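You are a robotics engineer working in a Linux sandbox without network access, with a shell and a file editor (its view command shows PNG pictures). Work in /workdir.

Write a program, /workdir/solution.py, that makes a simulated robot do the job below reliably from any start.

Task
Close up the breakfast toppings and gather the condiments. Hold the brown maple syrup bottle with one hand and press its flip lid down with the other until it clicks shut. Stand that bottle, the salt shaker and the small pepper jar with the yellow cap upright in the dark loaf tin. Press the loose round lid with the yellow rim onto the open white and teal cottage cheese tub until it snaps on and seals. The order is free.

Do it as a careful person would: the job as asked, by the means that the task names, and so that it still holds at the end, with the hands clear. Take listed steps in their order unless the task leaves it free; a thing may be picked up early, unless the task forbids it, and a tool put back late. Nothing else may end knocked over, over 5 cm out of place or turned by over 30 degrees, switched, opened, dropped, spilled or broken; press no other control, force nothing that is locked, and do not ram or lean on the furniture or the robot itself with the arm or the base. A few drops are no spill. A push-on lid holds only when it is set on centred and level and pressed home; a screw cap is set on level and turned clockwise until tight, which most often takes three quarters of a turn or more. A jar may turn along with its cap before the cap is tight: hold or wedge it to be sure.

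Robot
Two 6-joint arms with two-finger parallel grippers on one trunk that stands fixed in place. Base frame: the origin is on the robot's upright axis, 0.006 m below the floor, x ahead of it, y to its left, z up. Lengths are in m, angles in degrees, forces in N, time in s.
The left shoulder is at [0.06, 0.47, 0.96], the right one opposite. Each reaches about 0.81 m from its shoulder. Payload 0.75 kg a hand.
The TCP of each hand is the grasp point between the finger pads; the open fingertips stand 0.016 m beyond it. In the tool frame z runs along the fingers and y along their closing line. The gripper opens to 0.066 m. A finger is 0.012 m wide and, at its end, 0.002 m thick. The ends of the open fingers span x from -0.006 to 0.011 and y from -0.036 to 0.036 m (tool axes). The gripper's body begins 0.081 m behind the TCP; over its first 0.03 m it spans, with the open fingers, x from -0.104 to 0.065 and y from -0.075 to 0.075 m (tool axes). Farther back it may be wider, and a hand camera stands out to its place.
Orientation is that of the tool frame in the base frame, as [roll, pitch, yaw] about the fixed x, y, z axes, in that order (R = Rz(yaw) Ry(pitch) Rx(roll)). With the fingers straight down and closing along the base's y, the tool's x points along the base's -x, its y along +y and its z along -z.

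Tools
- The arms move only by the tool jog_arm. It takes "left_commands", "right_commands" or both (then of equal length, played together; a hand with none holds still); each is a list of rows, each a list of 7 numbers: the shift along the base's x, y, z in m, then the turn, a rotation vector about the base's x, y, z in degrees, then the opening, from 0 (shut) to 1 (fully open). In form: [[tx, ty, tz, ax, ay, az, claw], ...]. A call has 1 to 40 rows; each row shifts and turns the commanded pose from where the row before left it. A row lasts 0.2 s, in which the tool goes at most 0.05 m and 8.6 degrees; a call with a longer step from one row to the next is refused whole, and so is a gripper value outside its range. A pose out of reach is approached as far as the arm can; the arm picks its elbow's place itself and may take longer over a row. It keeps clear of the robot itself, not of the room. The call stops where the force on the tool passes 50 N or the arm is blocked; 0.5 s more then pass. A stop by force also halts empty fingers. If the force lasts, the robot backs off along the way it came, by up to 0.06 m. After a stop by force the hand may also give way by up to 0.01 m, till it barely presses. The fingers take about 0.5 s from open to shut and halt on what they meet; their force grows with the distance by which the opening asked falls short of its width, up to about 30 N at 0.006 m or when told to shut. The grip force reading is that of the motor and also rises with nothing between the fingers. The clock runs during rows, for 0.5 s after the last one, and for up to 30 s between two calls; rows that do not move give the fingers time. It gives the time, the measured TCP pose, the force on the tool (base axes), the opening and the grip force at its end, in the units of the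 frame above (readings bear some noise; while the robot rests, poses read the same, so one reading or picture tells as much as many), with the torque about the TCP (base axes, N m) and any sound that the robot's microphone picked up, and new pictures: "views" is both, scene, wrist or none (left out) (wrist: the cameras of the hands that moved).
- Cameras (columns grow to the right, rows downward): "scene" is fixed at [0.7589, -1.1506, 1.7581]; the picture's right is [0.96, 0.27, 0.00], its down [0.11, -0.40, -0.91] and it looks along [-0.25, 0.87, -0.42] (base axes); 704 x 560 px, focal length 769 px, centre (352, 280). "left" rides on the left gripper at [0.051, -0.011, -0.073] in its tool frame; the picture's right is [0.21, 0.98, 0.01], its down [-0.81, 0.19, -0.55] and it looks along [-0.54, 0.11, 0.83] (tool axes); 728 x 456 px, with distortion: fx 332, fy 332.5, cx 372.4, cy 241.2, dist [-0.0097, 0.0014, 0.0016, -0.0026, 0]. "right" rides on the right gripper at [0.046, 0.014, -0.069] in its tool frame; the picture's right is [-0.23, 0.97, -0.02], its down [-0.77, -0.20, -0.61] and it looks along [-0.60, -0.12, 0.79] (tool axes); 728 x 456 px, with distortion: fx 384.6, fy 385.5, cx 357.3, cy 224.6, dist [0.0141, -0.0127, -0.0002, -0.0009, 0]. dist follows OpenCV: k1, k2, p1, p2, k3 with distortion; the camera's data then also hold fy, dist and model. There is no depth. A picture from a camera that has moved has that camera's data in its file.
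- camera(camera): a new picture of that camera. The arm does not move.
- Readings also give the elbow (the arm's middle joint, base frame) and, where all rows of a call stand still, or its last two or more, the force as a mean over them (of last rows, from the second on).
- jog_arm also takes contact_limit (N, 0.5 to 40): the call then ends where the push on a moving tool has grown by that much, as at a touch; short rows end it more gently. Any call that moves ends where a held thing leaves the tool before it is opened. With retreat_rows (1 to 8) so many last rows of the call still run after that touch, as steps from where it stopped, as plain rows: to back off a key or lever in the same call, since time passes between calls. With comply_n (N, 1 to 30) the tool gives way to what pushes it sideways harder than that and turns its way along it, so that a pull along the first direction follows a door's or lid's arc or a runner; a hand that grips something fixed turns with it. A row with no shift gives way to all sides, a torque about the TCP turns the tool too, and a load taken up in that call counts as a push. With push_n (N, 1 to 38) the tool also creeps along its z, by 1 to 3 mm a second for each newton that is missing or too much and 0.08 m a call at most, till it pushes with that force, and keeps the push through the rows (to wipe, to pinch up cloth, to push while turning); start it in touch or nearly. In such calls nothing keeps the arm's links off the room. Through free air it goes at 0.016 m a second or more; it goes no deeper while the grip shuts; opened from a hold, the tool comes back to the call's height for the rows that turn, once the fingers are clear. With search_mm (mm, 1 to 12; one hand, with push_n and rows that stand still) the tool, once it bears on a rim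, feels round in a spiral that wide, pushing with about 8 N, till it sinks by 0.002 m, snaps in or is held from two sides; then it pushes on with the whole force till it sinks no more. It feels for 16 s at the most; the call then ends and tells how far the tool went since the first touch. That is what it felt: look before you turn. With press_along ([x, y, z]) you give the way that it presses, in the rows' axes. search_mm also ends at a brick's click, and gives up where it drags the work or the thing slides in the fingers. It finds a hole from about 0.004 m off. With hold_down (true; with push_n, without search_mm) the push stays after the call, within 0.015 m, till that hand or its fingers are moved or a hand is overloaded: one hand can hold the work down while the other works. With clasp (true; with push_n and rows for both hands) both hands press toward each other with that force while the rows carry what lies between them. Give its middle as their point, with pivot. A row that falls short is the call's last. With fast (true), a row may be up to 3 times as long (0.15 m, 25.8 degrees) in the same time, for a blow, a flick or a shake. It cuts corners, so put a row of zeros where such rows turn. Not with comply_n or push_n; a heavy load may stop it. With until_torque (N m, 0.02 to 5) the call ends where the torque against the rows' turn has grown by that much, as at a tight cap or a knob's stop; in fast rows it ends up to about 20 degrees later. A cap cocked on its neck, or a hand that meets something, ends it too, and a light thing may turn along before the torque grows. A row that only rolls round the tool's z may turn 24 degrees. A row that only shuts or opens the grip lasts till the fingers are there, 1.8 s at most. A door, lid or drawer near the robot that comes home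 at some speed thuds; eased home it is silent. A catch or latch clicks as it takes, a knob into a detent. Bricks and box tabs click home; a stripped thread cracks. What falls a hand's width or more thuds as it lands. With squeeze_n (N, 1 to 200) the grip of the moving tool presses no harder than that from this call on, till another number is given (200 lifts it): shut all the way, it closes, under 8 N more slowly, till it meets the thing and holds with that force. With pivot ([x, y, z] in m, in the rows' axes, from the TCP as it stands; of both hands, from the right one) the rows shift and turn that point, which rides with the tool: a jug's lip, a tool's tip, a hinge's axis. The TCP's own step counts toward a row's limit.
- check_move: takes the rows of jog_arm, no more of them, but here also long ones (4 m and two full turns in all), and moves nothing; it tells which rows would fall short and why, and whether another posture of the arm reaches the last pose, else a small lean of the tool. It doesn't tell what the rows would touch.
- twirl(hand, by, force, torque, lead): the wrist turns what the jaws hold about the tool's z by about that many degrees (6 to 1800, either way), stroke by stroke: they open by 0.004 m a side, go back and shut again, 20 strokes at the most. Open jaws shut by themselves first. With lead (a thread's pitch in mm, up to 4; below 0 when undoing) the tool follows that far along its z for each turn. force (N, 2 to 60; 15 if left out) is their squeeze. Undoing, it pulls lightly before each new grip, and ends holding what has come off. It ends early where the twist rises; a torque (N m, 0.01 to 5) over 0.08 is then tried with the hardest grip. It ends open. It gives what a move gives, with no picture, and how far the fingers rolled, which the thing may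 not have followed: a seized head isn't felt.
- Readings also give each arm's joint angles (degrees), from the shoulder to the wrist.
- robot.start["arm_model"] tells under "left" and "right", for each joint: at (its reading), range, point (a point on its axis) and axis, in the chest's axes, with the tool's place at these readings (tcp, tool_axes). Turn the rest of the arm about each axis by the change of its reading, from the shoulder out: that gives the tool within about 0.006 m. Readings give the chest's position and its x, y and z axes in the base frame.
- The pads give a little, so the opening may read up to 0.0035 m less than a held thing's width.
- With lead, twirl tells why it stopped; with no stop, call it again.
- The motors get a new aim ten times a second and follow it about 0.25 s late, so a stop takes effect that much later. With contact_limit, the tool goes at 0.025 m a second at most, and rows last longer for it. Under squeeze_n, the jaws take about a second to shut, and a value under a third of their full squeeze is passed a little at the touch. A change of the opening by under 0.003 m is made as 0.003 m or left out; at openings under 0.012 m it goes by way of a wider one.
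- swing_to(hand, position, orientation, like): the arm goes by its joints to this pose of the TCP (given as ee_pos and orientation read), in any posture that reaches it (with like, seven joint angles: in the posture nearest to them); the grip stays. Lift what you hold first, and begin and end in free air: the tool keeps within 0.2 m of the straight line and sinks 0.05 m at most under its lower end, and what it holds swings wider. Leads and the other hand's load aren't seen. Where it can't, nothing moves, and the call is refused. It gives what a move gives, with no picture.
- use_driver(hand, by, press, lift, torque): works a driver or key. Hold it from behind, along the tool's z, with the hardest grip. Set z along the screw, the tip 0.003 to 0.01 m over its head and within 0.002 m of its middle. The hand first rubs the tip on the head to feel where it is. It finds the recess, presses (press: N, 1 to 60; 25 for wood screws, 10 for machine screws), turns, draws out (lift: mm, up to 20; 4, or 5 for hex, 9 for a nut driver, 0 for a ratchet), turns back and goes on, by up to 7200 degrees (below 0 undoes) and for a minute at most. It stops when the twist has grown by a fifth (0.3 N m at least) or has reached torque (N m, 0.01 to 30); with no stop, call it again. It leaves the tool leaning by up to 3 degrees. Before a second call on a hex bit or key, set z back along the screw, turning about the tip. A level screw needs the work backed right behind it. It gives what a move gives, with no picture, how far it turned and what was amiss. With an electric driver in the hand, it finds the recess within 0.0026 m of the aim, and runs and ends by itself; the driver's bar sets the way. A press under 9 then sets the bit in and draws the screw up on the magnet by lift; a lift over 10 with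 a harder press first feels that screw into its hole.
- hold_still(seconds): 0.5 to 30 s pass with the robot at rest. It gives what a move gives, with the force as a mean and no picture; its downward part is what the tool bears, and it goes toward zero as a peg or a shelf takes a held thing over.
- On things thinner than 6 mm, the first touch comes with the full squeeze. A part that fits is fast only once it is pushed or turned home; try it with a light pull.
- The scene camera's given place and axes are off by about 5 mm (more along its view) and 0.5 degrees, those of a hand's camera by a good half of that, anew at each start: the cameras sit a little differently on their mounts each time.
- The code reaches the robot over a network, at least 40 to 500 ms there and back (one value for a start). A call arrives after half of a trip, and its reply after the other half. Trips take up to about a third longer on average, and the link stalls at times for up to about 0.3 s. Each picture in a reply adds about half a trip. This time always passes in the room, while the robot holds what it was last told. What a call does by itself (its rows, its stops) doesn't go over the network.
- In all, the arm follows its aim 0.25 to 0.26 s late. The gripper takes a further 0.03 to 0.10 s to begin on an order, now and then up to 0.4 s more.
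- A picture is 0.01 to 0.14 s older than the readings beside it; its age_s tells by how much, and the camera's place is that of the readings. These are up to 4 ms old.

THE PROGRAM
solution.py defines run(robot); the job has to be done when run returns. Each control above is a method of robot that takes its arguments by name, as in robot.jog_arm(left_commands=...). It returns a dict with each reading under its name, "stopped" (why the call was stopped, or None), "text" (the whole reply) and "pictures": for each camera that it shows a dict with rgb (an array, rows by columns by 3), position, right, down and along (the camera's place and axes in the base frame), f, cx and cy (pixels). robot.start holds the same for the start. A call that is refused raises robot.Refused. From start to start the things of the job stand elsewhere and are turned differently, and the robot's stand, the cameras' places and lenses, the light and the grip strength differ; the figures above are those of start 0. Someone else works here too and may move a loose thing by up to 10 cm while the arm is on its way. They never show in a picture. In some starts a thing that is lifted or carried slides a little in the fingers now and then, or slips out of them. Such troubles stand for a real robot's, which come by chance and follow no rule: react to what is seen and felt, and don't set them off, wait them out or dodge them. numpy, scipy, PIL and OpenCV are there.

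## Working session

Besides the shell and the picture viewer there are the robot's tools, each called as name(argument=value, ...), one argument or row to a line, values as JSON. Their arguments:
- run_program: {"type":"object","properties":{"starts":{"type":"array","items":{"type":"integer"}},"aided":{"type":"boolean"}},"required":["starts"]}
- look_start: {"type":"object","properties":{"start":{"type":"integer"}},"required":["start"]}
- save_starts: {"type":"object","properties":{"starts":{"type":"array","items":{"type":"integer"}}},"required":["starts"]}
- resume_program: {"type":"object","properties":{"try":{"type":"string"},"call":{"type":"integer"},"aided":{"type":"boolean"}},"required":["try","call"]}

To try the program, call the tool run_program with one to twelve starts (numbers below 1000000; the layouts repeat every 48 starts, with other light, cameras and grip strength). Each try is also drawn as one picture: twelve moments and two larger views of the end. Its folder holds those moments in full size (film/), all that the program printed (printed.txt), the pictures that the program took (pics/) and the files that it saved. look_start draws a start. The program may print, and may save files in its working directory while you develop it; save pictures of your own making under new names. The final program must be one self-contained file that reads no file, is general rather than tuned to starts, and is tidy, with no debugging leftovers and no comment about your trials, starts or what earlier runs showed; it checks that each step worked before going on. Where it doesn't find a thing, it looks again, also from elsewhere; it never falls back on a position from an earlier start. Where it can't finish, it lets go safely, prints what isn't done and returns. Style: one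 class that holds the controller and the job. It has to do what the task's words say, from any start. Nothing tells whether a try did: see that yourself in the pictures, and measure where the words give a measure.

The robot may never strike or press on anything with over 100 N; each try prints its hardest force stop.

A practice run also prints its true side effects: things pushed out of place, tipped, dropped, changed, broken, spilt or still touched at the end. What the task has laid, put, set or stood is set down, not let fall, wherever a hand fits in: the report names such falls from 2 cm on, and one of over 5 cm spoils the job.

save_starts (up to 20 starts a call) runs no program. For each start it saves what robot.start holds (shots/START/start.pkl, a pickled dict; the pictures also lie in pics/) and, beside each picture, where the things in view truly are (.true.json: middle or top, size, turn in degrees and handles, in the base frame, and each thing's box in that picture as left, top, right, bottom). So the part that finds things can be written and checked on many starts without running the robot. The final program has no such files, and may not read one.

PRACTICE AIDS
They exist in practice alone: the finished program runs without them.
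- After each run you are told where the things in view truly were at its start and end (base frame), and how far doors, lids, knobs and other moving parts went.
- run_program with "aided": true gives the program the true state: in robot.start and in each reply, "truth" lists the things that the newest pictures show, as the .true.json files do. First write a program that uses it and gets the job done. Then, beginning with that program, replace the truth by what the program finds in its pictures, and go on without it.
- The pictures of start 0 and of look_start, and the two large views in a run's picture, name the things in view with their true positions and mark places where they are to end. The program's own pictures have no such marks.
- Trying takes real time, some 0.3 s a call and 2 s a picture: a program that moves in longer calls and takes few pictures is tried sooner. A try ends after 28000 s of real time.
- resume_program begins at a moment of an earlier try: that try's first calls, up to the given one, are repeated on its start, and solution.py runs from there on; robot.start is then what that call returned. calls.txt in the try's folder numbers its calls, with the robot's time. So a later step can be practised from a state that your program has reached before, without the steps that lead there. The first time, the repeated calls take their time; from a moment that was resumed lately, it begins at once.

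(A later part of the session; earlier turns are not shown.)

```bash
cd /workdir/dev && cat exp.py && cat rec.py && cat full.py && cat resume.txt && cat ed.py build.py && wc -l parts/*
```

```text
from rec import *
from job import *
K={'tub':'dairy tub','lid':'tublid','bottle':'maple flavor bottle','jar':'spice jar','salt':'salt shaker','tin':'loaf tin'}
def sg(g): return f'{g.hand[0]} h{g.height} l{g.lean/DEG:.0f} r{g.roll/DEG:.0f} c{g.cost:.1f} q{(g.path[1]/DEG).round()}'
def st(t): return f'{t.name} {t.position} yaw{bearing(t.axes[:,0])/DEG:.0f} tilt{np.arccos(min(1,t.axes[2,2]))/DEG:.1f} fit{t.fit:.2f}/{getattr(t,"usual",0):.2f} s{t.sight:.1f}'
class X(Job):
    def plan_carry(s,n,goals):
        r=super().plan_carry(n,goals); log('PLAN',n,round(r[0],1),sg(r[1]),'->',sg(r[2]),r[2].thing.position); return r
    def confirm(s,n,h):
        p=s.things[n].position; r=super().confirm(n,h); log('CONFIRM',st(r),'shift',((r.position-p)*1e3).round(1)); return r
    def notice(s,v):
        r=super().notice(v)
        for n in s.doubts if r else (): log('NOTICED',st(s.things[n]))
        return r
    def locate(s,n,*a):
        p=s.things[n].position; r=super().locate(n,*a); log('LOCATED',st(s.things[n]),'shift',((s.things[n].position-p)*1e3).round(1)); return r
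    def take_stock(s):
        super().take_stock(); log('counter',s.counter,'edge',s.edge,s.inward,{h:sum(a.camera==b.camera==h for a,b,_,_ in s.ties) for h in HANDS})
        for n,t in s.things.items(): log('FOUND',st(t),t.size,((t.position-s.robot.truth[K[n]]['centre'])[:2]*1e3).round() if K[n] in s.robot.truth else '',round(t.flap/DEG))
    def plan_pinch(s):
        r=super().plan_pinch(); log('PINCHPLAN',round(r[0],1),r[1],r[2] and r[2].position,r[3] and np.array(r[3])/[DEG,1,DEG]); return r
    def inspect_lid(s):
        r=super().inspect_lid(); log('INSPECT',st(s.things['lid']),st(s.things['tub']),'rel',((s.things['lid'].position-s.things['tub'].position)*1e3).round(1)); return r
    def check_load(s,h):
        a=s.load[h]; super().check_load(h); b=s.load[h]; t=s.robot.truth[K[a.name]]; c=carried(b,s.pose(h))
        log('LOAD',a.name,'same' if a is b else f'SLID {((b.position-a.position)*1e3).round(1)} {(turn_between(a.axes,b.axes)/DEG).round(1)} fit {b.fit:.2f}','vs true',((c.position+c.axes[:,2]*c.size[2]*SIZES[c.name][2]/2-t['centre'])*1e3).round(1),round(tilt(c)/DEG),t.get('tilt'))
    def plan_righting(s,t):
        r=super().plan_righting(t); log('RIGHTING',round(r[0],1),sg(r[1]),r[2][-1].position); return r
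    def attempt(s,step,*a):
        f=getattr(step,'func',step).__name__
        if f not in('let_go','park','take_stock','set_down','lower_lid'): dump(s)
        log('STEP',f,[x for x in getattr(step,'args',a) if isinstance(x,str)])
        def w():
            try: step(*a)
            except Exception as e: log('TROUBLE',repr(e)); raise
        return super().attempt(w)
def begin(robot):
    r=Rec(robot)
    if robot.start['time_s']<1: return r,X(r),False
    j=X.__new__(X); j.robot=r; j.reading=robot.start; j.views=[]; j.ties=[]
    p=open('/workdir/dev/resume.txt').read().strip(); restore(j,p); r.L=r.L*(1+int(p.split('/s')[-1][:-4])); return r,j,True
def go_on(robot):
    r,j,resumed=begin(robot)
    if resumed:
        j.take_stock=lambda:None
        for k,v in dict(heard='',doubts=set(),put_back=None,placed={n for n in GRIPS if n in j.things and j.in_tin(j.things[n])}).items(): vars(j).setdefault(k,v)
    try: j.do()
    finally: dump(j); r.save()
"dev harness: records every call, logs to a file, keeps state for resumes"
import os
os.environ['OMP_NUM_THREADS']=os.environ['OPENBLAS_NUM_THREADS']='1'
import pickle,sys,time,traceback,numpy as np,cv2
from kin import named
cv2.setNumThreads(1)
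np.set_printoptions(precision=4,suppress=True,linewidth=200,legacy='1.25')
LOG=None
def log(*a):
    global LOG
    if LOG is None: LOG=open('dev.txt','w')
    print(*a,file=LOG,flush=True)
class Rec:
    def __init__(s,robot):
        s._r=robot; s.start=robot.start; s.Refused=robot.Refused; s.L=[]; s.keep(robot.start); s.truth=named(robot.start.get('truth') or [])
    def keep(s,r):
        s.L.append({**r,'pictures':{c:{k:v for k,v in p.items() if k!='rgb'} for c,p in (r.get('pictures') or {}).items()}})
    def __getattr__(s,n):
        f=getattr(s._r,n)
        def g(**kw):
            r=f(**kw); s.keep({**r,'call':(n,kw)}); new=named(r.get('truth') or [])
            hs=[h for h in('left','right') if h+'_commands' in kw or kw.get('hand')==h]
            x=[l for l in r['text'].split('\n') if not l.startswith(('left_','right_','chest','time','head pan','taken')) and 'joints allow' not in l]
            who=[f.name for f in traceback.extract_stack()[-8:-1] if f.name not in('run','<module>','follow','move','g','w')]
            if n!='camera': log(f'  #{len(s.L)-1}',r.get('time_s'),'/'.join(who[-3:]),*[f"{h[0]}{len(kw.get(h+'_commands',[]))} {r[h+'_ee_pos']} F{r[h+'_contact_force']} w{r[h+'_width']} {r[h+'_grasp_force']}" for h in hs],r['stopped'] or '',x or '')
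            for k,t in new.items():
                o=s.truth.get(k)
                if o and 'centre' in t and k!='jarlid' and (abs(t['now']-o['now'])>2 if 'now' in t else np.abs(np.subtract(t['centre'],o['centre'])).max()>.0015 or abs(t.get('tilt',0)-o.get('tilt',0))>1):
                    log('      TRUE',k,t['centre'],'by',(np.subtract(t['centre'],o['centre'])*1e3).round(),'tilt',t.get('tilt'),'yaw',t.get('yaw'),t.get('now',''))
            s.truth.update(new)
            return r
        return g
    def save(s): pickle.dump(s.L,open('log.pkl','wb'))
def dump(j,name=None):
    n=len(j.robot.L)-1
    d={k:v for k,v in vars(j).items() if k not in('robot','views','ties','reading') and not callable(v)}; pickle.dump(d,open(f'{name or "s%d"%n}.pkl','wb')); log('STATE at call',n,'cpu',round(time.process_time()))
def restore(j,path):
    vars(j).update(pickle.load(open(path,'rb')))
import sys
sys.path.insert(0,'/workdir/dev')
from exp import go_on as run
/workdir/runs/022_start33/s33.pkl
def sub(f,pairs):
    f='/workdir/dev/parts/'+f
    s=open(f).read()
    for a,b in pairs:
        assert a in s,(f,a); s=s.replace(a,b)
    open(f,'w').write(s)

def between(f,a,b,new):
    p='/workdir/dev/parts/'+f; s=open(p).read(); i=s.index(a); k=s.index(b,i+1) if b else len(s)
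    open(p,'w').write(s[:i]+new+s[k:])
import glob,re
P=sorted(glob.glob('/workdir/dev/parts/*.py'))
head=open(P[0]).read(); sec={'CONSTANTS':'','FUNCTIONS':'','INIT':'','BODY':''}
for p in P[1:]:
    cur='BODY'
    for l in open(p):
        m=re.match(r'#(CONSTANTS|FUNCTIONS|INIT|BODY)\s*$',l)
        if m: cur=m.group(1)
        else: sec[cur]+=l
for k in ['CONSTANTS','FUNCTIONS','INIT']: head=head.replace('#'+k+'\n',sec[k])
src=head+sec['BODY']
src=re.sub(r'(?<!@cache)\n+(?=def |class |@cache)','\n\n\n',src)
open('/workdir/dev/job.py','w').write(src)
  177 parts/00_head.py
   96 parts/10_motion.py
   39 parts/15_body.py
  188 parts/20_calib.py
   94 parts/30_map.py
  264 parts/40_things.py
  235 parts/50_plan.py
  238 parts/60_carry.py
   85 parts/70_flap.py
  200 parts/80_lid.py
  105 parts/90_job.py
 1721 total
```

```bash
cd /workdir/dev && cat parts/00_head.py parts/10_motion.py parts/15_body.py
```

```text
"""Shut the syrup bottle and the cheese tub, and gather the condiments in the loaf tin.

The hand cameras first survey the counter. Its speckled top ties all pictures together, which
gives the counter's height and the errors of the joints and cameras. Things are found by fitting
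their outlines to the pictures, and every move is planned against what has been found.
"""
from functools import cache, partial
from itertools import combinations, product
from types import SimpleNamespace

import cv2
import numpy as np
from scipy import ndimage
from scipy.spatial.distance import cdist
from scipy.spatial.transform import Rotation

HANDS = ("left", "right")
OTHER = {"left": "right", "right": "left"}
SIDE = {"left": 1.0, "right": -1.0}
UP = np.array([0.0, 0.0, 1.0])
DEG = np.pi / 180

# The arms. Joints run from the waist to the wrist's roll.
SHOULDER = {hand: (np.array([0.06, 0.47 * SIDE[hand], 0.96]), np.eye(3)) for hand in HANDS}
UPPER_ARM, FOREARM, HAND, ELBOW_SET = 0.30585, 0.3, 0.1997, 11.23 * DEG
JOINT_LOW = np.array([-150, -95, 22, -168, -99, -168]) * DEG
JOINT_HIGH = np.array([150, 65, 165, 168, 121, 168]) * DEG
JOINT_PLAY = np.array([0, 0.85, 0.36, 0, 0, 0]) * DEG
OPENING, FINGERTIP = 0.066, 0.016

# Unknowns of the calibration with their expected sizes. Each arm has six joint offsets, the sag
# of three joints, the shift and tilt of its foot, and the shift and turn of its camera. The scene
# camera's shift and turn and the counter's height follow.
ARM_SPREAD = np.r_[np.array([1, 0.7, 1, 3, 3, 3, 0.3, 0.3, 0.2]) * DEG, [0.003] * 3, [0.3 * DEG] * 2,
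                   [0.0025] * 3, [0.2 * DEG] * 3]
SPREAD = np.r_[ARM_SPREAD, ARM_SPREAD, [0.007] * 3, [0.5 * DEG] * 3, 0.1]
UNKNOWNS = {"left": slice(0, 20), "right": slice(20, 40), "scene": slice(40, 46)}
USUAL_COUNTER = 0.86
#CONSTANTS

def require(condition, trouble):
    if not condition:
        raise RuntimeError(trouble)


def first(option):
    return option[0]


def unit(vector):
    vector = np.asarray(vector, float)
    return vector / np.linalg.norm(vector, axis=-1, keepdims=True)


def wrap(angle):
    return (angle + np.pi) % (2 * np.pi) - np.pi


def heading(angle):
    """Level unit vector(s) at an angle from the base's x axis."""
    return np.stack([np.cos(angle), np.sin(angle), np.zeros_like(angle)], -1)


def bearing(vector):
    return np.arctan2(vector[..., 1], vector[..., 0])


def rot_y(angle):
    c, s = np.cos(angle), np.sin(angle)
    return np.array([[c, 0, s], [0, 1.0, 0], [-s, 0, c]])


def rot_z(angle):
    c, s = np.cos(angle), np.sin(angle)
    return np.array([[c, -s, 0], [s, c, 0], [0, 0, 1.0]])


def rotation(vector):
    return cv2.Rodrigues(np.asarray(vector, float))[0]


def turn_between(start, end):
    return Rotation.from_matrix(end @ start.T).as_rotvec()


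def tool_axes(yaw, lean, roll=0.0):
    """Fingers down, leant forward towards the heading `yaw`, then rolled about themselves."""
    return rot_z(yaw) @ rot_y(np.pi - lean) @ rot_z(roll)


def elbow(shoulder, q):
    return shoulder[0] + UPPER_ARM * shoulder[1] @ rot_z(q[0]) @ rot_y(q[1] + ELBOW_SET)[:, 2]


def forward(shoulder, q):
    """Position and axes of the tool at the joint angles q."""
    forearm = shoulder[1] @ rot_z(q[0]) @ rot_y(q[1] + q[2])
    axes = forearm @ rot_z(q[3]) @ rot_y(q[4]) @ rot_z(q[5])
    return elbow(shoulder, q) + FOREARM * forearm[:, 2] + HAND * axes[:, 2], axes


def jacobian(shoulder, q):
    """The shift and turn of the tool for a turn of each joint."""
    position, axes = forward(shoulder, q)
    moved = (forward(shoulder, q + step) for step in 1e-5 * np.eye(6))
    return np.array([np.r_[there - position, turn_between(axes, turned)] for there, turned in moved]).T / 1e-5


def inverse(shoulder, position, axes, bend=1):
    """Joint angles for a tool pose with the wrist bent to the side `bend`, or None."""
    wrist = (position - HAND * axes[:, 2] - shoulder[0]) @ shoulder[1]
    cosine = (wrist @ wrist - UPPER_ARM**2 - FOREARM**2) / (2 * UPPER_ARM * FOREARM)
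    if abs(cosine) > 1:
        return None
    fold = np.arccos(cosine)
    lift = np.arctan2(np.hypot(*wrist[:2]), wrist[2]) - np.arctan2(
        FOREARM * np.sin(fold), UPPER_ARM + FOREARM * cosine)
    m = (shoulder[1] @ rot_z(bearing(wrist)) @ rot_y(lift + fold)).T @ axes
    s = np.sign(bend)
    q = np.array([bearing(wrist), lift - ELBOW_SET, fold + ELBOW_SET,
                  np.arctan2(s * m[1, 2], s * m[0, 2]), s * np.arccos(min(m[2, 2], 1.0)),
                  np.arctan2(s * m[2, 1], -s * m[2, 0])])
    return q if (q > JOINT_LOW).all() and (q < JOINT_HIGH).all() else None


def project(view, points):
    """Pixels (column, row) of points of the base frame; far outside for what is out of sight."""
    local = (points - view.position) @ view.axes
    depth = np.maximum(local[..., 2], 1e-4)
    x, y = np.clip(local[..., 0] / depth, -1.7, 1.7), np.clip(local[..., 1] / depth, -1.2, 1.2)
    k1, k2, p1, p2, k3 = view.distortion
    r = x * x + y * y
    radial = 1 + r * (k1 + r * (k2 + r * k3))
    return np.stack([x * radial + 2 * p1 * x * y + p2 * (r + 2 * x * x),
                     y * radial + p1 * (r + 2 * y * y) + 2 * p2 * x * y],
                    -1) * view.lens.diagonal()[:2] + view.lens[:2, 2]


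def rays(view, pixels):
    """Unit directions in the base frame along which pixels look."""
    pixels = np.asarray(pixels, float).reshape(-1, 1, 2)
    flat = cv2.undistortPoints(pixels, view.lens, view.distortion).reshape(-1, 2)
    return unit(np.c_[flat, np.ones(len(flat))]) @ view.axes.T


def on_level(origin, directions, height):
    """Where rays meet a level plane."""
    return origin + directions * (height - origin[..., 2:]) / directions[..., 2:]


def level_grid(low, high, step, height):
    x, y = np.meshgrid(np.arange(low[0], high[0], step), np.arange(low[1], high[1], step),
                       indexing="ij")
    return np.stack([x, y, np.full_like(x, height)], -1)


def sample(image, pixels):
    """The image at a two-dimensional array of pixels; zero outside."""
    return cv2.remap(image, pixels.astype(np.float32), None, cv2.INTER_LINEAR)

#FUNCTIONS

class Job:
    """The controller of both arms and the job that they do."""

    def __init__(self, robot):
        self.robot = robot
        self.reading = robot.start
        self.heard = ""
        self.aim = {hand: self.joints(hand) for hand in HANDS}
        self.play = {hand: np.zeros(6) for hand in HANDS}
        self.opening = {hand: min(robot.start[hand + "_width"], OPENING) for hand in HANDS}
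        self.errors = np.zeros(len(SPREAD))
        self.shoulder = dict(SHOULDER)
        self.views = []
        self.ties = []
#INIT

    # ---------------------------------------------------------------- moving the arms

    def joints(self, hand):
        """The joint angles as read, counted the same way for both arms."""
        q = np.delete(self.reading[hand + "_joint angles"], 2) * DEG
        q[[0, 3, 5]] *= -SIDE[hand]
        return q

    def posture(self, hand):
        """The true joint angles."""
        q = self.joints(hand)
        return q + self.joint_errors(hand, q)

    def pose(self, hand):
        return forward(self.shoulder[hand], self.posture(hand))

    def rows_for(self, hand, path):
        """Rows that lead through true postures, allowing for the joints' sag and sticking."""
        last = self.posture(hand)
        sag = self.aim[hand] - self.joints(hand) - self.play[hand]
        rows = []
        for q in path:
            moving = np.abs(q - last) > 0.08 * DEG
            self.play[hand] = np.where(moving, np.sign(q - last) * JOINT_PLAY, self.play[hand])
            last = np.where(moving, q, last)
            aim = q - self.joint_errors(hand, q) + sag + self.play[hand]
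            here, here_axes = forward(SHOULDER[hand], self.aim[hand])
            there, there_axes = forward(SHOULDER[hand], aim)
            step = np.r_[there - here, turn_between(here_axes, there_axes) / DEG]
            parts = 1 + int(max(np.linalg.norm(step[:3]) / 0.049, np.linalg.norm(step[3:]) / 8.4))
            rows += [[*map(float, step / parts), self.opening[hand] / OPENING]] * parts
            self.aim[hand] = aim
        return rows

    def follow(self, paths, rest=0, **options):
        """Play paths of postures, one for each hand that moves. True if they ran to their end."""
        rows = {hand: self.rows_for(hand, path) for hand, path in paths.items()}
        count = max(max(map(len, rows.values())) + rest, 1)
        for hand, own in rows.items():
            own += [[0.0] * 6 + [self.opening[hand] / OPENING]] * (count - len(own))
        for done in range(0, count, 40):
            commands = {hand + "_commands": own[done:done + 40] for hand, own in rows.items()}
            self.reading = self.robot.jog_arm(**commands, **options)
            self.heard += self.reading["text"].partition("heard:")[2].partition("\n")[0]
            if self.reading["stopped"] or "out of reach" in self.reading["text"]:
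                for hand in paths:
                    self.forget_aim(hand)
                return False
        return True

    def forget_aim(self, hand):
        """Start over from the readings after the robot has changed its aim by itself."""
        self.aim[hand], self.play[hand] = self.joints(hand), np.zeros(6)

    def joint_path(self, hand, start, end, step=0.04):
        """Postures evenly spaced in the joints, at most `step` of tool travel apart."""
        poses = [forward(self.shoulder[hand], q) for q in np.linspace(start, end, 9)]
        travel = max(max(np.linalg.norm(b[0] - a[0]), 0.32 * np.linalg.norm(turn_between(a[1], b[1])))
                     for a, b in zip(poses, poses[1:]))
        return list(np.linspace(start, end, 2 + int(8 * travel / step))[1:])

    def straight_path(self, hand, start, position, axes=None, step=0.02):
        """Postures along a straight line of the tool, or None where the arm cannot follow it."""
        here, here_axes = forward(self.shoulder[hand], start)
        turn = np.zeros(3) if axes is None else turn_between(here_axes, axes)
        count = 1 + int(max(np.linalg.norm(position - here), 0.2 * np.linalg.norm(turn)) / step)
        path = [start]
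        for part in np.arange(1, count + 1) / count:
            q = inverse(self.shoulder[hand], here + part * (position - here), rotation(part * turn) @ here_axes, start[4])
            if q is None or np.abs(q - path[-1]).max() > 30 * DEG:
                return None
            path.append(q)
        return path[1:]

    def settle(self, hand, goal, tolerance=0.0012):
        """Nudge the tool to its pose in a posture, sparing the big joints, which stick the most."""
        position, axes = forward(self.shoulder[hand], goal)
        weights = np.repeat([1, 0.04], 3)
        for _ in range(3):
            q, (here, here_axes) = self.posture(hand), self.pose(hand)
            miss = weights * np.r_[position - here, turn_between(here_axes, axes)]
            if np.linalg.norm(miss) < tolerance:
                return
            slopes = weights[:, None] * jacobian(self.shoulder[hand], q)
            for used in ([0, 3, 4, 5], [0, 2, 3, 4, 5], [0, 1, 2, 3, 4, 5]):
                change = np.linalg.lstsq(slopes[:, used], miss, rcond=0.02)[0]
                if np.linalg.norm(miss - slopes[:, used] @ change) < 0.7 * tolerance:
                    break
            q[used] += change
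            self.move(hand, [q], rest=2)

    def set_fingers(self, hand, opening, rest=3, **options):
        self.opening[hand] = float(np.clip(opening, 0, OPENING))
        self.follow({hand: []}, rest, **options)
        return self.reading[hand + "_width"]
#CONSTANTS

# The hand as balls (x, y, z, radius) in the tool frame. A finger is given by cross-sections: z, its
# span in x and its span in y from the pad outwards.
FINGER = np.array([
    (x, (inner + outer) / 2, z, (outer - inner) / 2 + 0.0008)
    for z, low, high, inner, outer in (
        (0.014, -0.004, 0.008, 0.0, 0.003), (0.008, -0.007, 0.010, 0.001, 0.006),
        (0.0, -0.011, 0.012, 0.002, 0.009), (-0.012, -0.017, 0.015, 0.003, 0.014),
        (-0.027, -0.025, 0.019, 0.004, 0.021), (-0.045, -0.034, 0.023, 0.004, 0.027),
        (-0.064, -0.030, 0.018, 0.003, 0.024))
    for x in np.linspace(low + (outer - inner) / 2, high - (outer - inner) / 2, 3)])
PALM = np.array(
    [(x, y, -0.086, 0.017) for x in (-0.021, 0.008) for y in np.linspace(-0.064, 0.064, 6)]
    + [(x, y, z, 0.018) for x, z in ((-0.092, -0.111), (-0.066, -0.121)) for y in (-0.012, 0.012)]
    + [(-0.006, 0.0, z, 0.037) for z in (-0.122, -0.16, -0.2)])
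#INIT
        self.mount = {}
        for hand in HANDS:
            position, axes = forward(SHOULDER[hand], self.joints(hand))
            self.mount[hand] = (robot.start["pictures"][hand]["position"] - position) @ axes
#BODY

    def hand_balls(self, hand, opening):
        """Both fingers, the camera and the palm, in the tool frame."""
        finger = FINGER + [0, opening / 2, 0, 0]
        camera = [*(self.mount[hand] + [0.005, 0, -0.008]), 0.015]
        return np.vstack([finger, finger * [1, -1, 1, 1], camera, PALM])

    def arm_balls(self, hand, q, opening):
        """The hand, the forearm, the upper arm and the arm's foot, in the base frame."""
        shoulder = self.shoulder[hand]
        position, axes = forward(shoulder, q)
        balls, bend = self.hand_balls(hand, opening), elbow(shoulder, q)
        balls[:, :3] = position + balls[:, :3] @ axes.T
        parts = np.arange(1, 7)[:, None] / 6
        forearm = balls[-1] + parts * ([*bend, 0.045] - balls[-1])
        upper = forearm[-1] + parts * ([*shoulder[0], 0.06] - forearm[-1])
        return np.vstack([balls, forearm, upper, [*(shoulder[0] - 0.09 * UP), 0.085]])
```

```bash
cd /workdir/dev && cat parts/20_calib.py parts/30_map.py
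```

```text
    # ---------------------------------------------------------------- pictures and calibration

    @property
    def counter(self):
        return USUAL_COUNTER + self.errors[-1]

    def joint_errors(self, hand, q, errors=None):
        """By how much the true joint angles exceed those that are read."""
        e = (self.errors if errors is None else errors)[UNKNOWNS[hand]]
        upper, fore = np.sin(q[1] + ELBOW_SET), np.sin(q[1] + q[2])
        wrist = fore * np.cos(q[3]) * np.cos(q[4]) + np.cos(q[1] + q[2]) * np.sin(q[4])
        return e[:6] + [0, e[6] * (upper + 0.6 * fore), e[7] * fore, 0, e[8] * wrist, 0]

    @staticmethod
    def true_shoulder(hand, errors):
        e = errors[UNKNOWNS[hand]]
        return SHOULDER[hand][0] + e[9:12], rotation([e[12], e[13], 0])

    def camera_pose(self, view, errors):
        """Where a picture was truly taken from, given the calibration `errors`."""
        e = errors[UNKNOWNS[view.camera]]
        position, axes = view.told
        if view.camera != "scene":
            q = view.joints[view.camera]
            read_at, read_axes = forward(SHOULDER[view.camera], q)
            true_at, true_axes = forward(self.true_shoulder(view.camera, errors),
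                                         q + self.joint_errors(view.camera, q, errors))
            turn = true_axes @ read_axes.T
            position, axes = true_at + turn @ (position - read_at), turn @ axes
        return position + axes @ e[-6:-3], axes @ rotation(e[-3:])

    def make_view(self, camera, picture):
        axes = np.array([picture["right"], picture["down"], picture["along"]]).T
        view = SimpleNamespace(
            camera=camera, rgb=np.ascontiguousarray(picture["rgb"], np.uint8),
            told=(np.array(picture["position"], float), Rotation.from_matrix(axes).as_matrix()),
            lens=np.array([[picture["f"], 0, picture["cx"] - 0.5],
                           [0, picture.get("fy", picture["f"]), picture["cy"] - 0.5], [0, 0, 1]]),
            distortion=np.array(picture.get("dist", np.zeros(5)), float),
            joints={hand: self.joints(hand) for hand in HANDS},
            widths={hand: self.reading[hand + "_width"] for hand in HANDS})
        view.position, view.axes = self.camera_pose(view, self.errors)
        view.free = self.free_range(view)
        return view

    def free_range(self, view):
        """How far a picture sees before an arm is in the way, for every fourth row and column."""
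        rows, columns = np.mgrid[0:view.rgb.shape[0]:4, 0:view.rgb.shape[1]:4]
        sights = rays(view, np.stack([columns, rows], -1)).astype(np.float32)
        free = np.full(len(sights), 9, np.float32)
        for hand, q in view.joints.items():
            for ball in self.arm_balls(hand, q + self.joint_errors(hand, q), view.widths[hand]):
                distance = np.linalg.norm(ball[:3] - view.position)
                if distance > 1.2 * ball[3]:
                    width = np.arcsin(1.15 * ball[3] / distance) + 1.2 * DEG
                    behind = sights @ (ball[:3] - view.position) > distance * np.cos(width)
                    free[behind & (free > distance)] = distance
        return cv2.morphologyEx(free.reshape(rows.shape), cv2.MORPH_OPEN, np.ones((5, 5)))

    def find_speckles(self, view):
        """Feature points of a picture, found after it is redrawn as the counter from above."""
        if view.camera == "scene":
            step, low, high = 0.002, (0.19, -0.9), (1.0, 0.9)
        else:
            reach = np.clip(1.4 * (view.position[2] - self.counter), 0.25, 0.5)
            step, low, high = 0.0012, view.position[:2] - reach, view.position[:2] + reach
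            low[0], high[0] = max(low[0], PLATFORM_FRONT - 0.3 * abs(self.inward[1])), max(high[0], 0.3)
        grid = level_grid(low, high, step, self.counter)
        grey = sample(cv2.cvtColor(view.rgb, cv2.COLOR_RGB2GRAY), project(view, grid))
        mask = cv2.erode(np.uint8((cv2.medianBlur(grey, 9) > 55) & (grid @ self.inward > self.edge)), np.ones((11, 11)))
        sift = cv2.SIFT_create(2000, contrastThreshold=0.012, enable_precise_upscale=True)
        points = list({point.pt: point for point in sift.detect(grey, mask)}.values())
        for point in points:
            point.angle = 0
        points, view.looks = sift.compute(grey, points) if points else ((), None)
        view.spots = np.array([point.pt[::-1] for point in points]).reshape(-1, 2) * step + low
        spots = np.c_[view.spots, np.full(len(points), self.counter)]
        view.sights = unit(spots - view.position) @ view.axes

    def tie(self, view, earlier, slack):
        """Record the speckles that a picture shares with earlier ones."""
        self.find_speckles(view)
        for old in earlier:
            if min(len(view.spots), len(old.spots)) < 15:
                continue
            unlike = ((view.looks**2).sum(1)[:, None] + (old.looks**2).sum(1)
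                      - 2 * view.looks @ old.looks.T)
            a, b = view.spots.astype(np.float32), old.spots.astype(np.float32)
            unlike[(a**2).sum(1)[:, None] + (b**2).sum(1) - 2 * a @ b.T > slack**2] = 1e6
            rows, best = np.arange(len(a)), unlike.argmin(1)
            least = unlike[rows, best]
            mutual = least <= unlike.min(0)[best]
            unlike[rows, best] = 1e6
            rows = rows[mutual & (least < 0.6 * unlike.min(1)) & (least < 80000)]
            if len(rows) < 15:
                continue
            _, fits = cv2.findHomography(a[rows], b[best[rows]], cv2.RANSAC, 0.0015)
            rows = rows[fits.ravel() > 0]
            if len(rows) >= 15 and a[rows].std(0).max() > 0.025:
                rows = rows[np.linspace(0, len(rows) - 1, min(len(rows), 50)).astype(int)]
                self.ties.append((view, old, view.sights[rows], old.sights[best[rows]]))

    def calibrate(self, tolerances=(2, 1, 1)):
        """Find the errors that make tied speckles fall on the same spot of the counter."""
        count = len(SPREAD)
        for tolerance in tolerances:
            normal, gradient = np.diag(SPREAD**-2.0), self.errors / SPREAD**2
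            for view in self.views:
                view.slopes = self.camera_slopes(view)
            for a, b, sights_a, sights_b in self.ties:
                miss, effects, spread = 0, 0, 0.0002**2 * np.eye(2)
                for sign, view, sights in ((1, a, sights_a), (-1, b, sights_b)):
                    ray = sights @ view.axes.T
                    spot = on_level(view.position, ray, self.counter)
                    arm, run = spot - view.position, ray[:, :2] / ray[:, 2:]
                    shift = np.concatenate([np.tile(np.eye(2), (len(ray), 1, 1)), -run[..., None]], 2)
                    slope = np.concatenate([shift, np.cross(arm[:, None], shift)], 2) @ view.slopes
                    slope[..., -1] = run
                    miss, effects = miss + sign * spot[:, :2], effects + sign * slope
                    blur = 0.7 * np.linalg.norm(arm, axis=1) / view.lens[0, 0]
                    spread = spread + blur[:, None, None]**2 * shift @ shift.transpose(0, 2, 1)
                whiten = np.linalg.inv(np.linalg.cholesky(spread))
                miss = whiten @ miss[..., None]
                trust = (1 + (miss**2).sum(1, keepdims=True) / tolerance**2)**-0.5
                effects = (trust * whiten @ effects).reshape(-1, count)
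                normal += effects.T @ effects
                gradient += effects.T @ (trust * miss).ravel()
            self.errors = self.errors - np.linalg.solve(normal, gradient)
            for view in self.views:
                view.position, view.axes = self.camera_pose(view, self.errors)
        self.shoulder = {hand: self.true_shoulder(hand, self.errors) for hand in HANDS}

    def camera_slopes(self, view):
        """How the shift and turn of a camera depend on each unknown of the calibration."""
        slopes, step = np.zeros((6, len(SPREAD))), 1e-5
        for index in range(len(SPREAD))[UNKNOWNS[view.camera]]:
            errors = self.errors.copy()
            errors[index] += step
            position, axes = self.camera_pose(view, errors)
            turn = axes @ view.axes.T
            slopes[:, index] = np.r_[position - view.position, turn[2, 1], turn[0, 2], turn[1, 0]] / step
        return slopes

    def calibrate_anew(self):
        """Calibrate roughly, then tie the pictures again as they look with that correction."""
        for slack, tolerances in ((0.2, (100, 50, 20, 10, 5, 2)), (0.02, (3, 2, 1, 1, 1))):
            self.ties = []
            for number, view in enumerate(self.views):
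                self.tie(view, self.views[:number], slack)
            self.calibrate(tolerances)
        for view in self.views:
            view.free = self.free_range(view)

    def take_pictures(self, hands, scene=False):
        self.follow({hand: [] for hand in hands}, views="both" if scene else "wrist")
        return [self.make_view(*item) for item in self.reading["pictures"].items()]

    def survey(self, aside):
        """Picture the counter from above, with both arms sweeping round the bearing `aside`."""
        for number, pair in enumerate(zip(SURVEY, SURVEY[::-1])):
            paths = {}
            for hand, (angle, radius, turn, lean, roll) in zip(HANDS, pair):
                side = SIDE[hand] * DEG
                position = SHOULDER[hand][0] + radius * heading(aside + angle * side)
                position[2] = SURVEY_HEIGHT
                axes = tool_axes(aside + (angle + turn) * side, lean * DEG, roll * side)
                paths[hand] = self.joint_path(hand, self.posture(hand), inverse(SHOULDER[hand], position, axes))
            self.follow(paths)
            self.views += self.take_pictures(HANDS, scene=number in (0, len(SURVEY) - 1))
        self.calibrate_anew()
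        self.map_counter()

    def raise_hands(self):
        rise = {}
        for hand in HANDS:
            q, position = self.posture(hand), self.pose(hand)[0]
            self.opening[hand] = OPENING
            rise[hand] = (self.straight_path(hand, q, position + 0.05 * UP)
                          or self.joint_path(hand, q, q - [0, 8 * DEG, 0, 0, 0, 0]))
        self.follow(rise)
#CONSTANTS

# Survey poses of the left hand: bearing and distance from its shoulder, then turn, lean and roll.
SURVEY = ((-60, 0.3, 0, 30, -100), (-45, 0.3, -60, 30, -100), (-30, 0.2, 0, 30, -100),
          (-10, 0.4, 55, 42, -50), (-15, 0.3, 0, 15, 50), (-50, 0.52, 0, 42, 155), (0, 0.2, 0, 30, 100),
          (45, 0.3, 0, 45, 150), (60, 0.4, 0, 30, 100), (45, 0.2, 0, 15, 50))
SURVEY_HEIGHT = 1.25
#CONSTANTS

# The map of the counter: its corners and the size of a cell. Things that are no part of the job
# are taken to be at most as high as CLUTTER_HEIGHT.
MAP_LOW, MAP_HIGH, CELL, CLUTTER_HEIGHT = np.array([-0.05, -1.15]), np.array([0.9, 1.15]), 0.0025, 0.09
#FUNCTIONS

def blur(image, width):
    return cv2.GaussianBlur(image, (0, 0), width)


def on_map(layer, points):
    """A layer of the counter's map at any number of points."""
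    cells = np.rint((points[..., :2] - MAP_LOW) / CELL).astype(int)
    return layer[cells[..., 0].clip(0, layer.shape[0] - 1), cells[..., 1].clip(0, layer.shape[1] - 1)]

#INIT
        self.grey = {}
        self.clutter = None
        self.inward, self.edge = heading(0.0), PLATFORM_FRONT
#BODY

    # ---------------------------------------------------------------- the counter

    def find_bare(self, views, grid):
        """For each view, the cells of the map in which it sees the bare counter.

        Those have the counter's colour, and speckles that lie alike in a view from elsewhere.
        """
        layers, window = [], (9, 9)
        for view in views:
            pixels, sight = project(view, grid), unit(grid - view.position).astype(np.float32)
            seen = (sample(view.free, pixels / 4) > 8) & (sight[..., 2] < -0.3)
            colour = sample(blur(view.rgb.astype(np.float32), 0.6), pixels)
            light = np.log(colour.mean(2) + 20)
            slope = np.array(np.gradient(blur(light, 0.7) - blur(light, 2.5)))
            slope *= seen / np.sqrt((slope**2).sum(0) + 0.003**2)
            layers.append(SimpleNamespace(seen=seen, slope=slope, run=sight[..., :2] / sight[..., 2:],
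                                          colour=cv2.medianBlur(colour, 5), likeness=0 * light))
        for a, b in combinations(layers, 2):
            if (a.seen & b.seen).sum() > 500:
                xx, yy = (cv2.blur(both, window) for both in a.slope * b.slope)
                xy = cv2.blur(a.slope[0] * b.slope[1] + a.slope[1] * b.slope[0], window)
                likeness = (xx + yy - cv2.magnitude(xx - yy, xy)) * (cv2.magnitude(*cv2.split(a.run - b.run)) > 0.2)
                a.likeness, b.likeness = np.maximum(a.likeness, likeness), np.maximum(b.likeness, likeness)
        for camera in UNKNOWNS:
            colours = np.vstack([layer.colour[layer.likeness > 0.6]
                                 for view, layer in zip(views, layers) if view.camera == camera])
            self.grey[camera] = np.median(colours, 0) if len(colours) > 500 else np.full(3, 140, np.float32)
        bare = []
        for view, layer in zip(views, layers):
            tint = layer.colour / self.grey[view.camera]
            fits = ((blur(layer.likeness, 1.5) > 0.38) & (np.ptp(tint, axis=2) < 0.2)
                    & (np.abs(tint.mean(2) - 0.95) < 0.45))
            bare.append(cv2.morphologyEx(fits.astype(np.uint8), cv2.MORPH_OPEN, np.ones((7, 7))))
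        return bare

    def map_counter(self):
        """Find how high things may stand in each cell of the map, and the counter's front edge."""
        grid = level_grid(MAP_LOW, MAP_HIGH, CELL, self.counter)
        bare = self.find_bare(self.views, grid)
        heights = np.full(grid[::2, ::2].shape[:2], CLUTTER_HEIGHT, np.float32)
        for height in np.arange(CLUTTER_HEIGHT - 0.015, -0.001, -0.015):
            points = grid[::2, ::2] + height * UP
            heights[sum(on_map(own, on_level(view.position, points - view.position, self.counter))
                        for view, own in zip(self.views, bare)) > 1] = max(height, 0)
        self.clutter = cv2.resize(cv2.medianBlur(heights, 3), grid.shape[1::-1], interpolation=cv2.INTER_NEAREST)
        self.find_edge(grid)

    def find_edge(self, grid):
        """Find the front edge roughly as the border of the bare cells, then as a step to the dark."""
        labels, _ = ndimage.label(ndimage.binary_opening(self.clutter < 0.001, np.ones((9, 9))))
        spots = grid[labels == np.bincount(labels[labels > 0]).argmax()][::7]
        angles = np.arange(-60, 61) * DEG
        depths = spots @ heading(angles).T
        edges = np.percentile(depths, 0.5, axis=0)
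        best = (depths < edges + 0.03).sum(0).argmax()
        angle, edge = angles[best], edges[best]
        anchor = spots[depths[:, best] < edge + 0.01].mean(0)
        for reach in (1, 0.2):
            turns, shifts = (part.ravel() * reach for part in np.mgrid[-1:1:21j, -1:1:21j])
            inward = heading(angle + 2.5 * DEG * turns)[:, None]
            centres = anchor + 0.025 * shifts[:, None, None] * inward
            points = centres + np.cross(UP, inward) * np.linspace(-0.7, 0.7, 140)[:, None]
            step = np.zeros(len(points))
            for view in self.views:
                if (view.position - anchor) @ heading(angle) > 0:
                    light = np.minimum(view.rgb[..., 1] / self.grey[view.camera][1], 0.9).astype(np.float32)
                    inner, outer = (sample(light, project(view, points + side * (0.001 + 0.002 * reach) * inward))
                                    for side in (1, -1))
                    step += ((inner - outer) * (inner * outer > 0)).sum(1)
            anchor, angle = centres[step.argmax(), 0], bearing(inward[step.argmax(), 0])
        self.inward = heading(angle)
        self.edge = anchor @ self.inward
```

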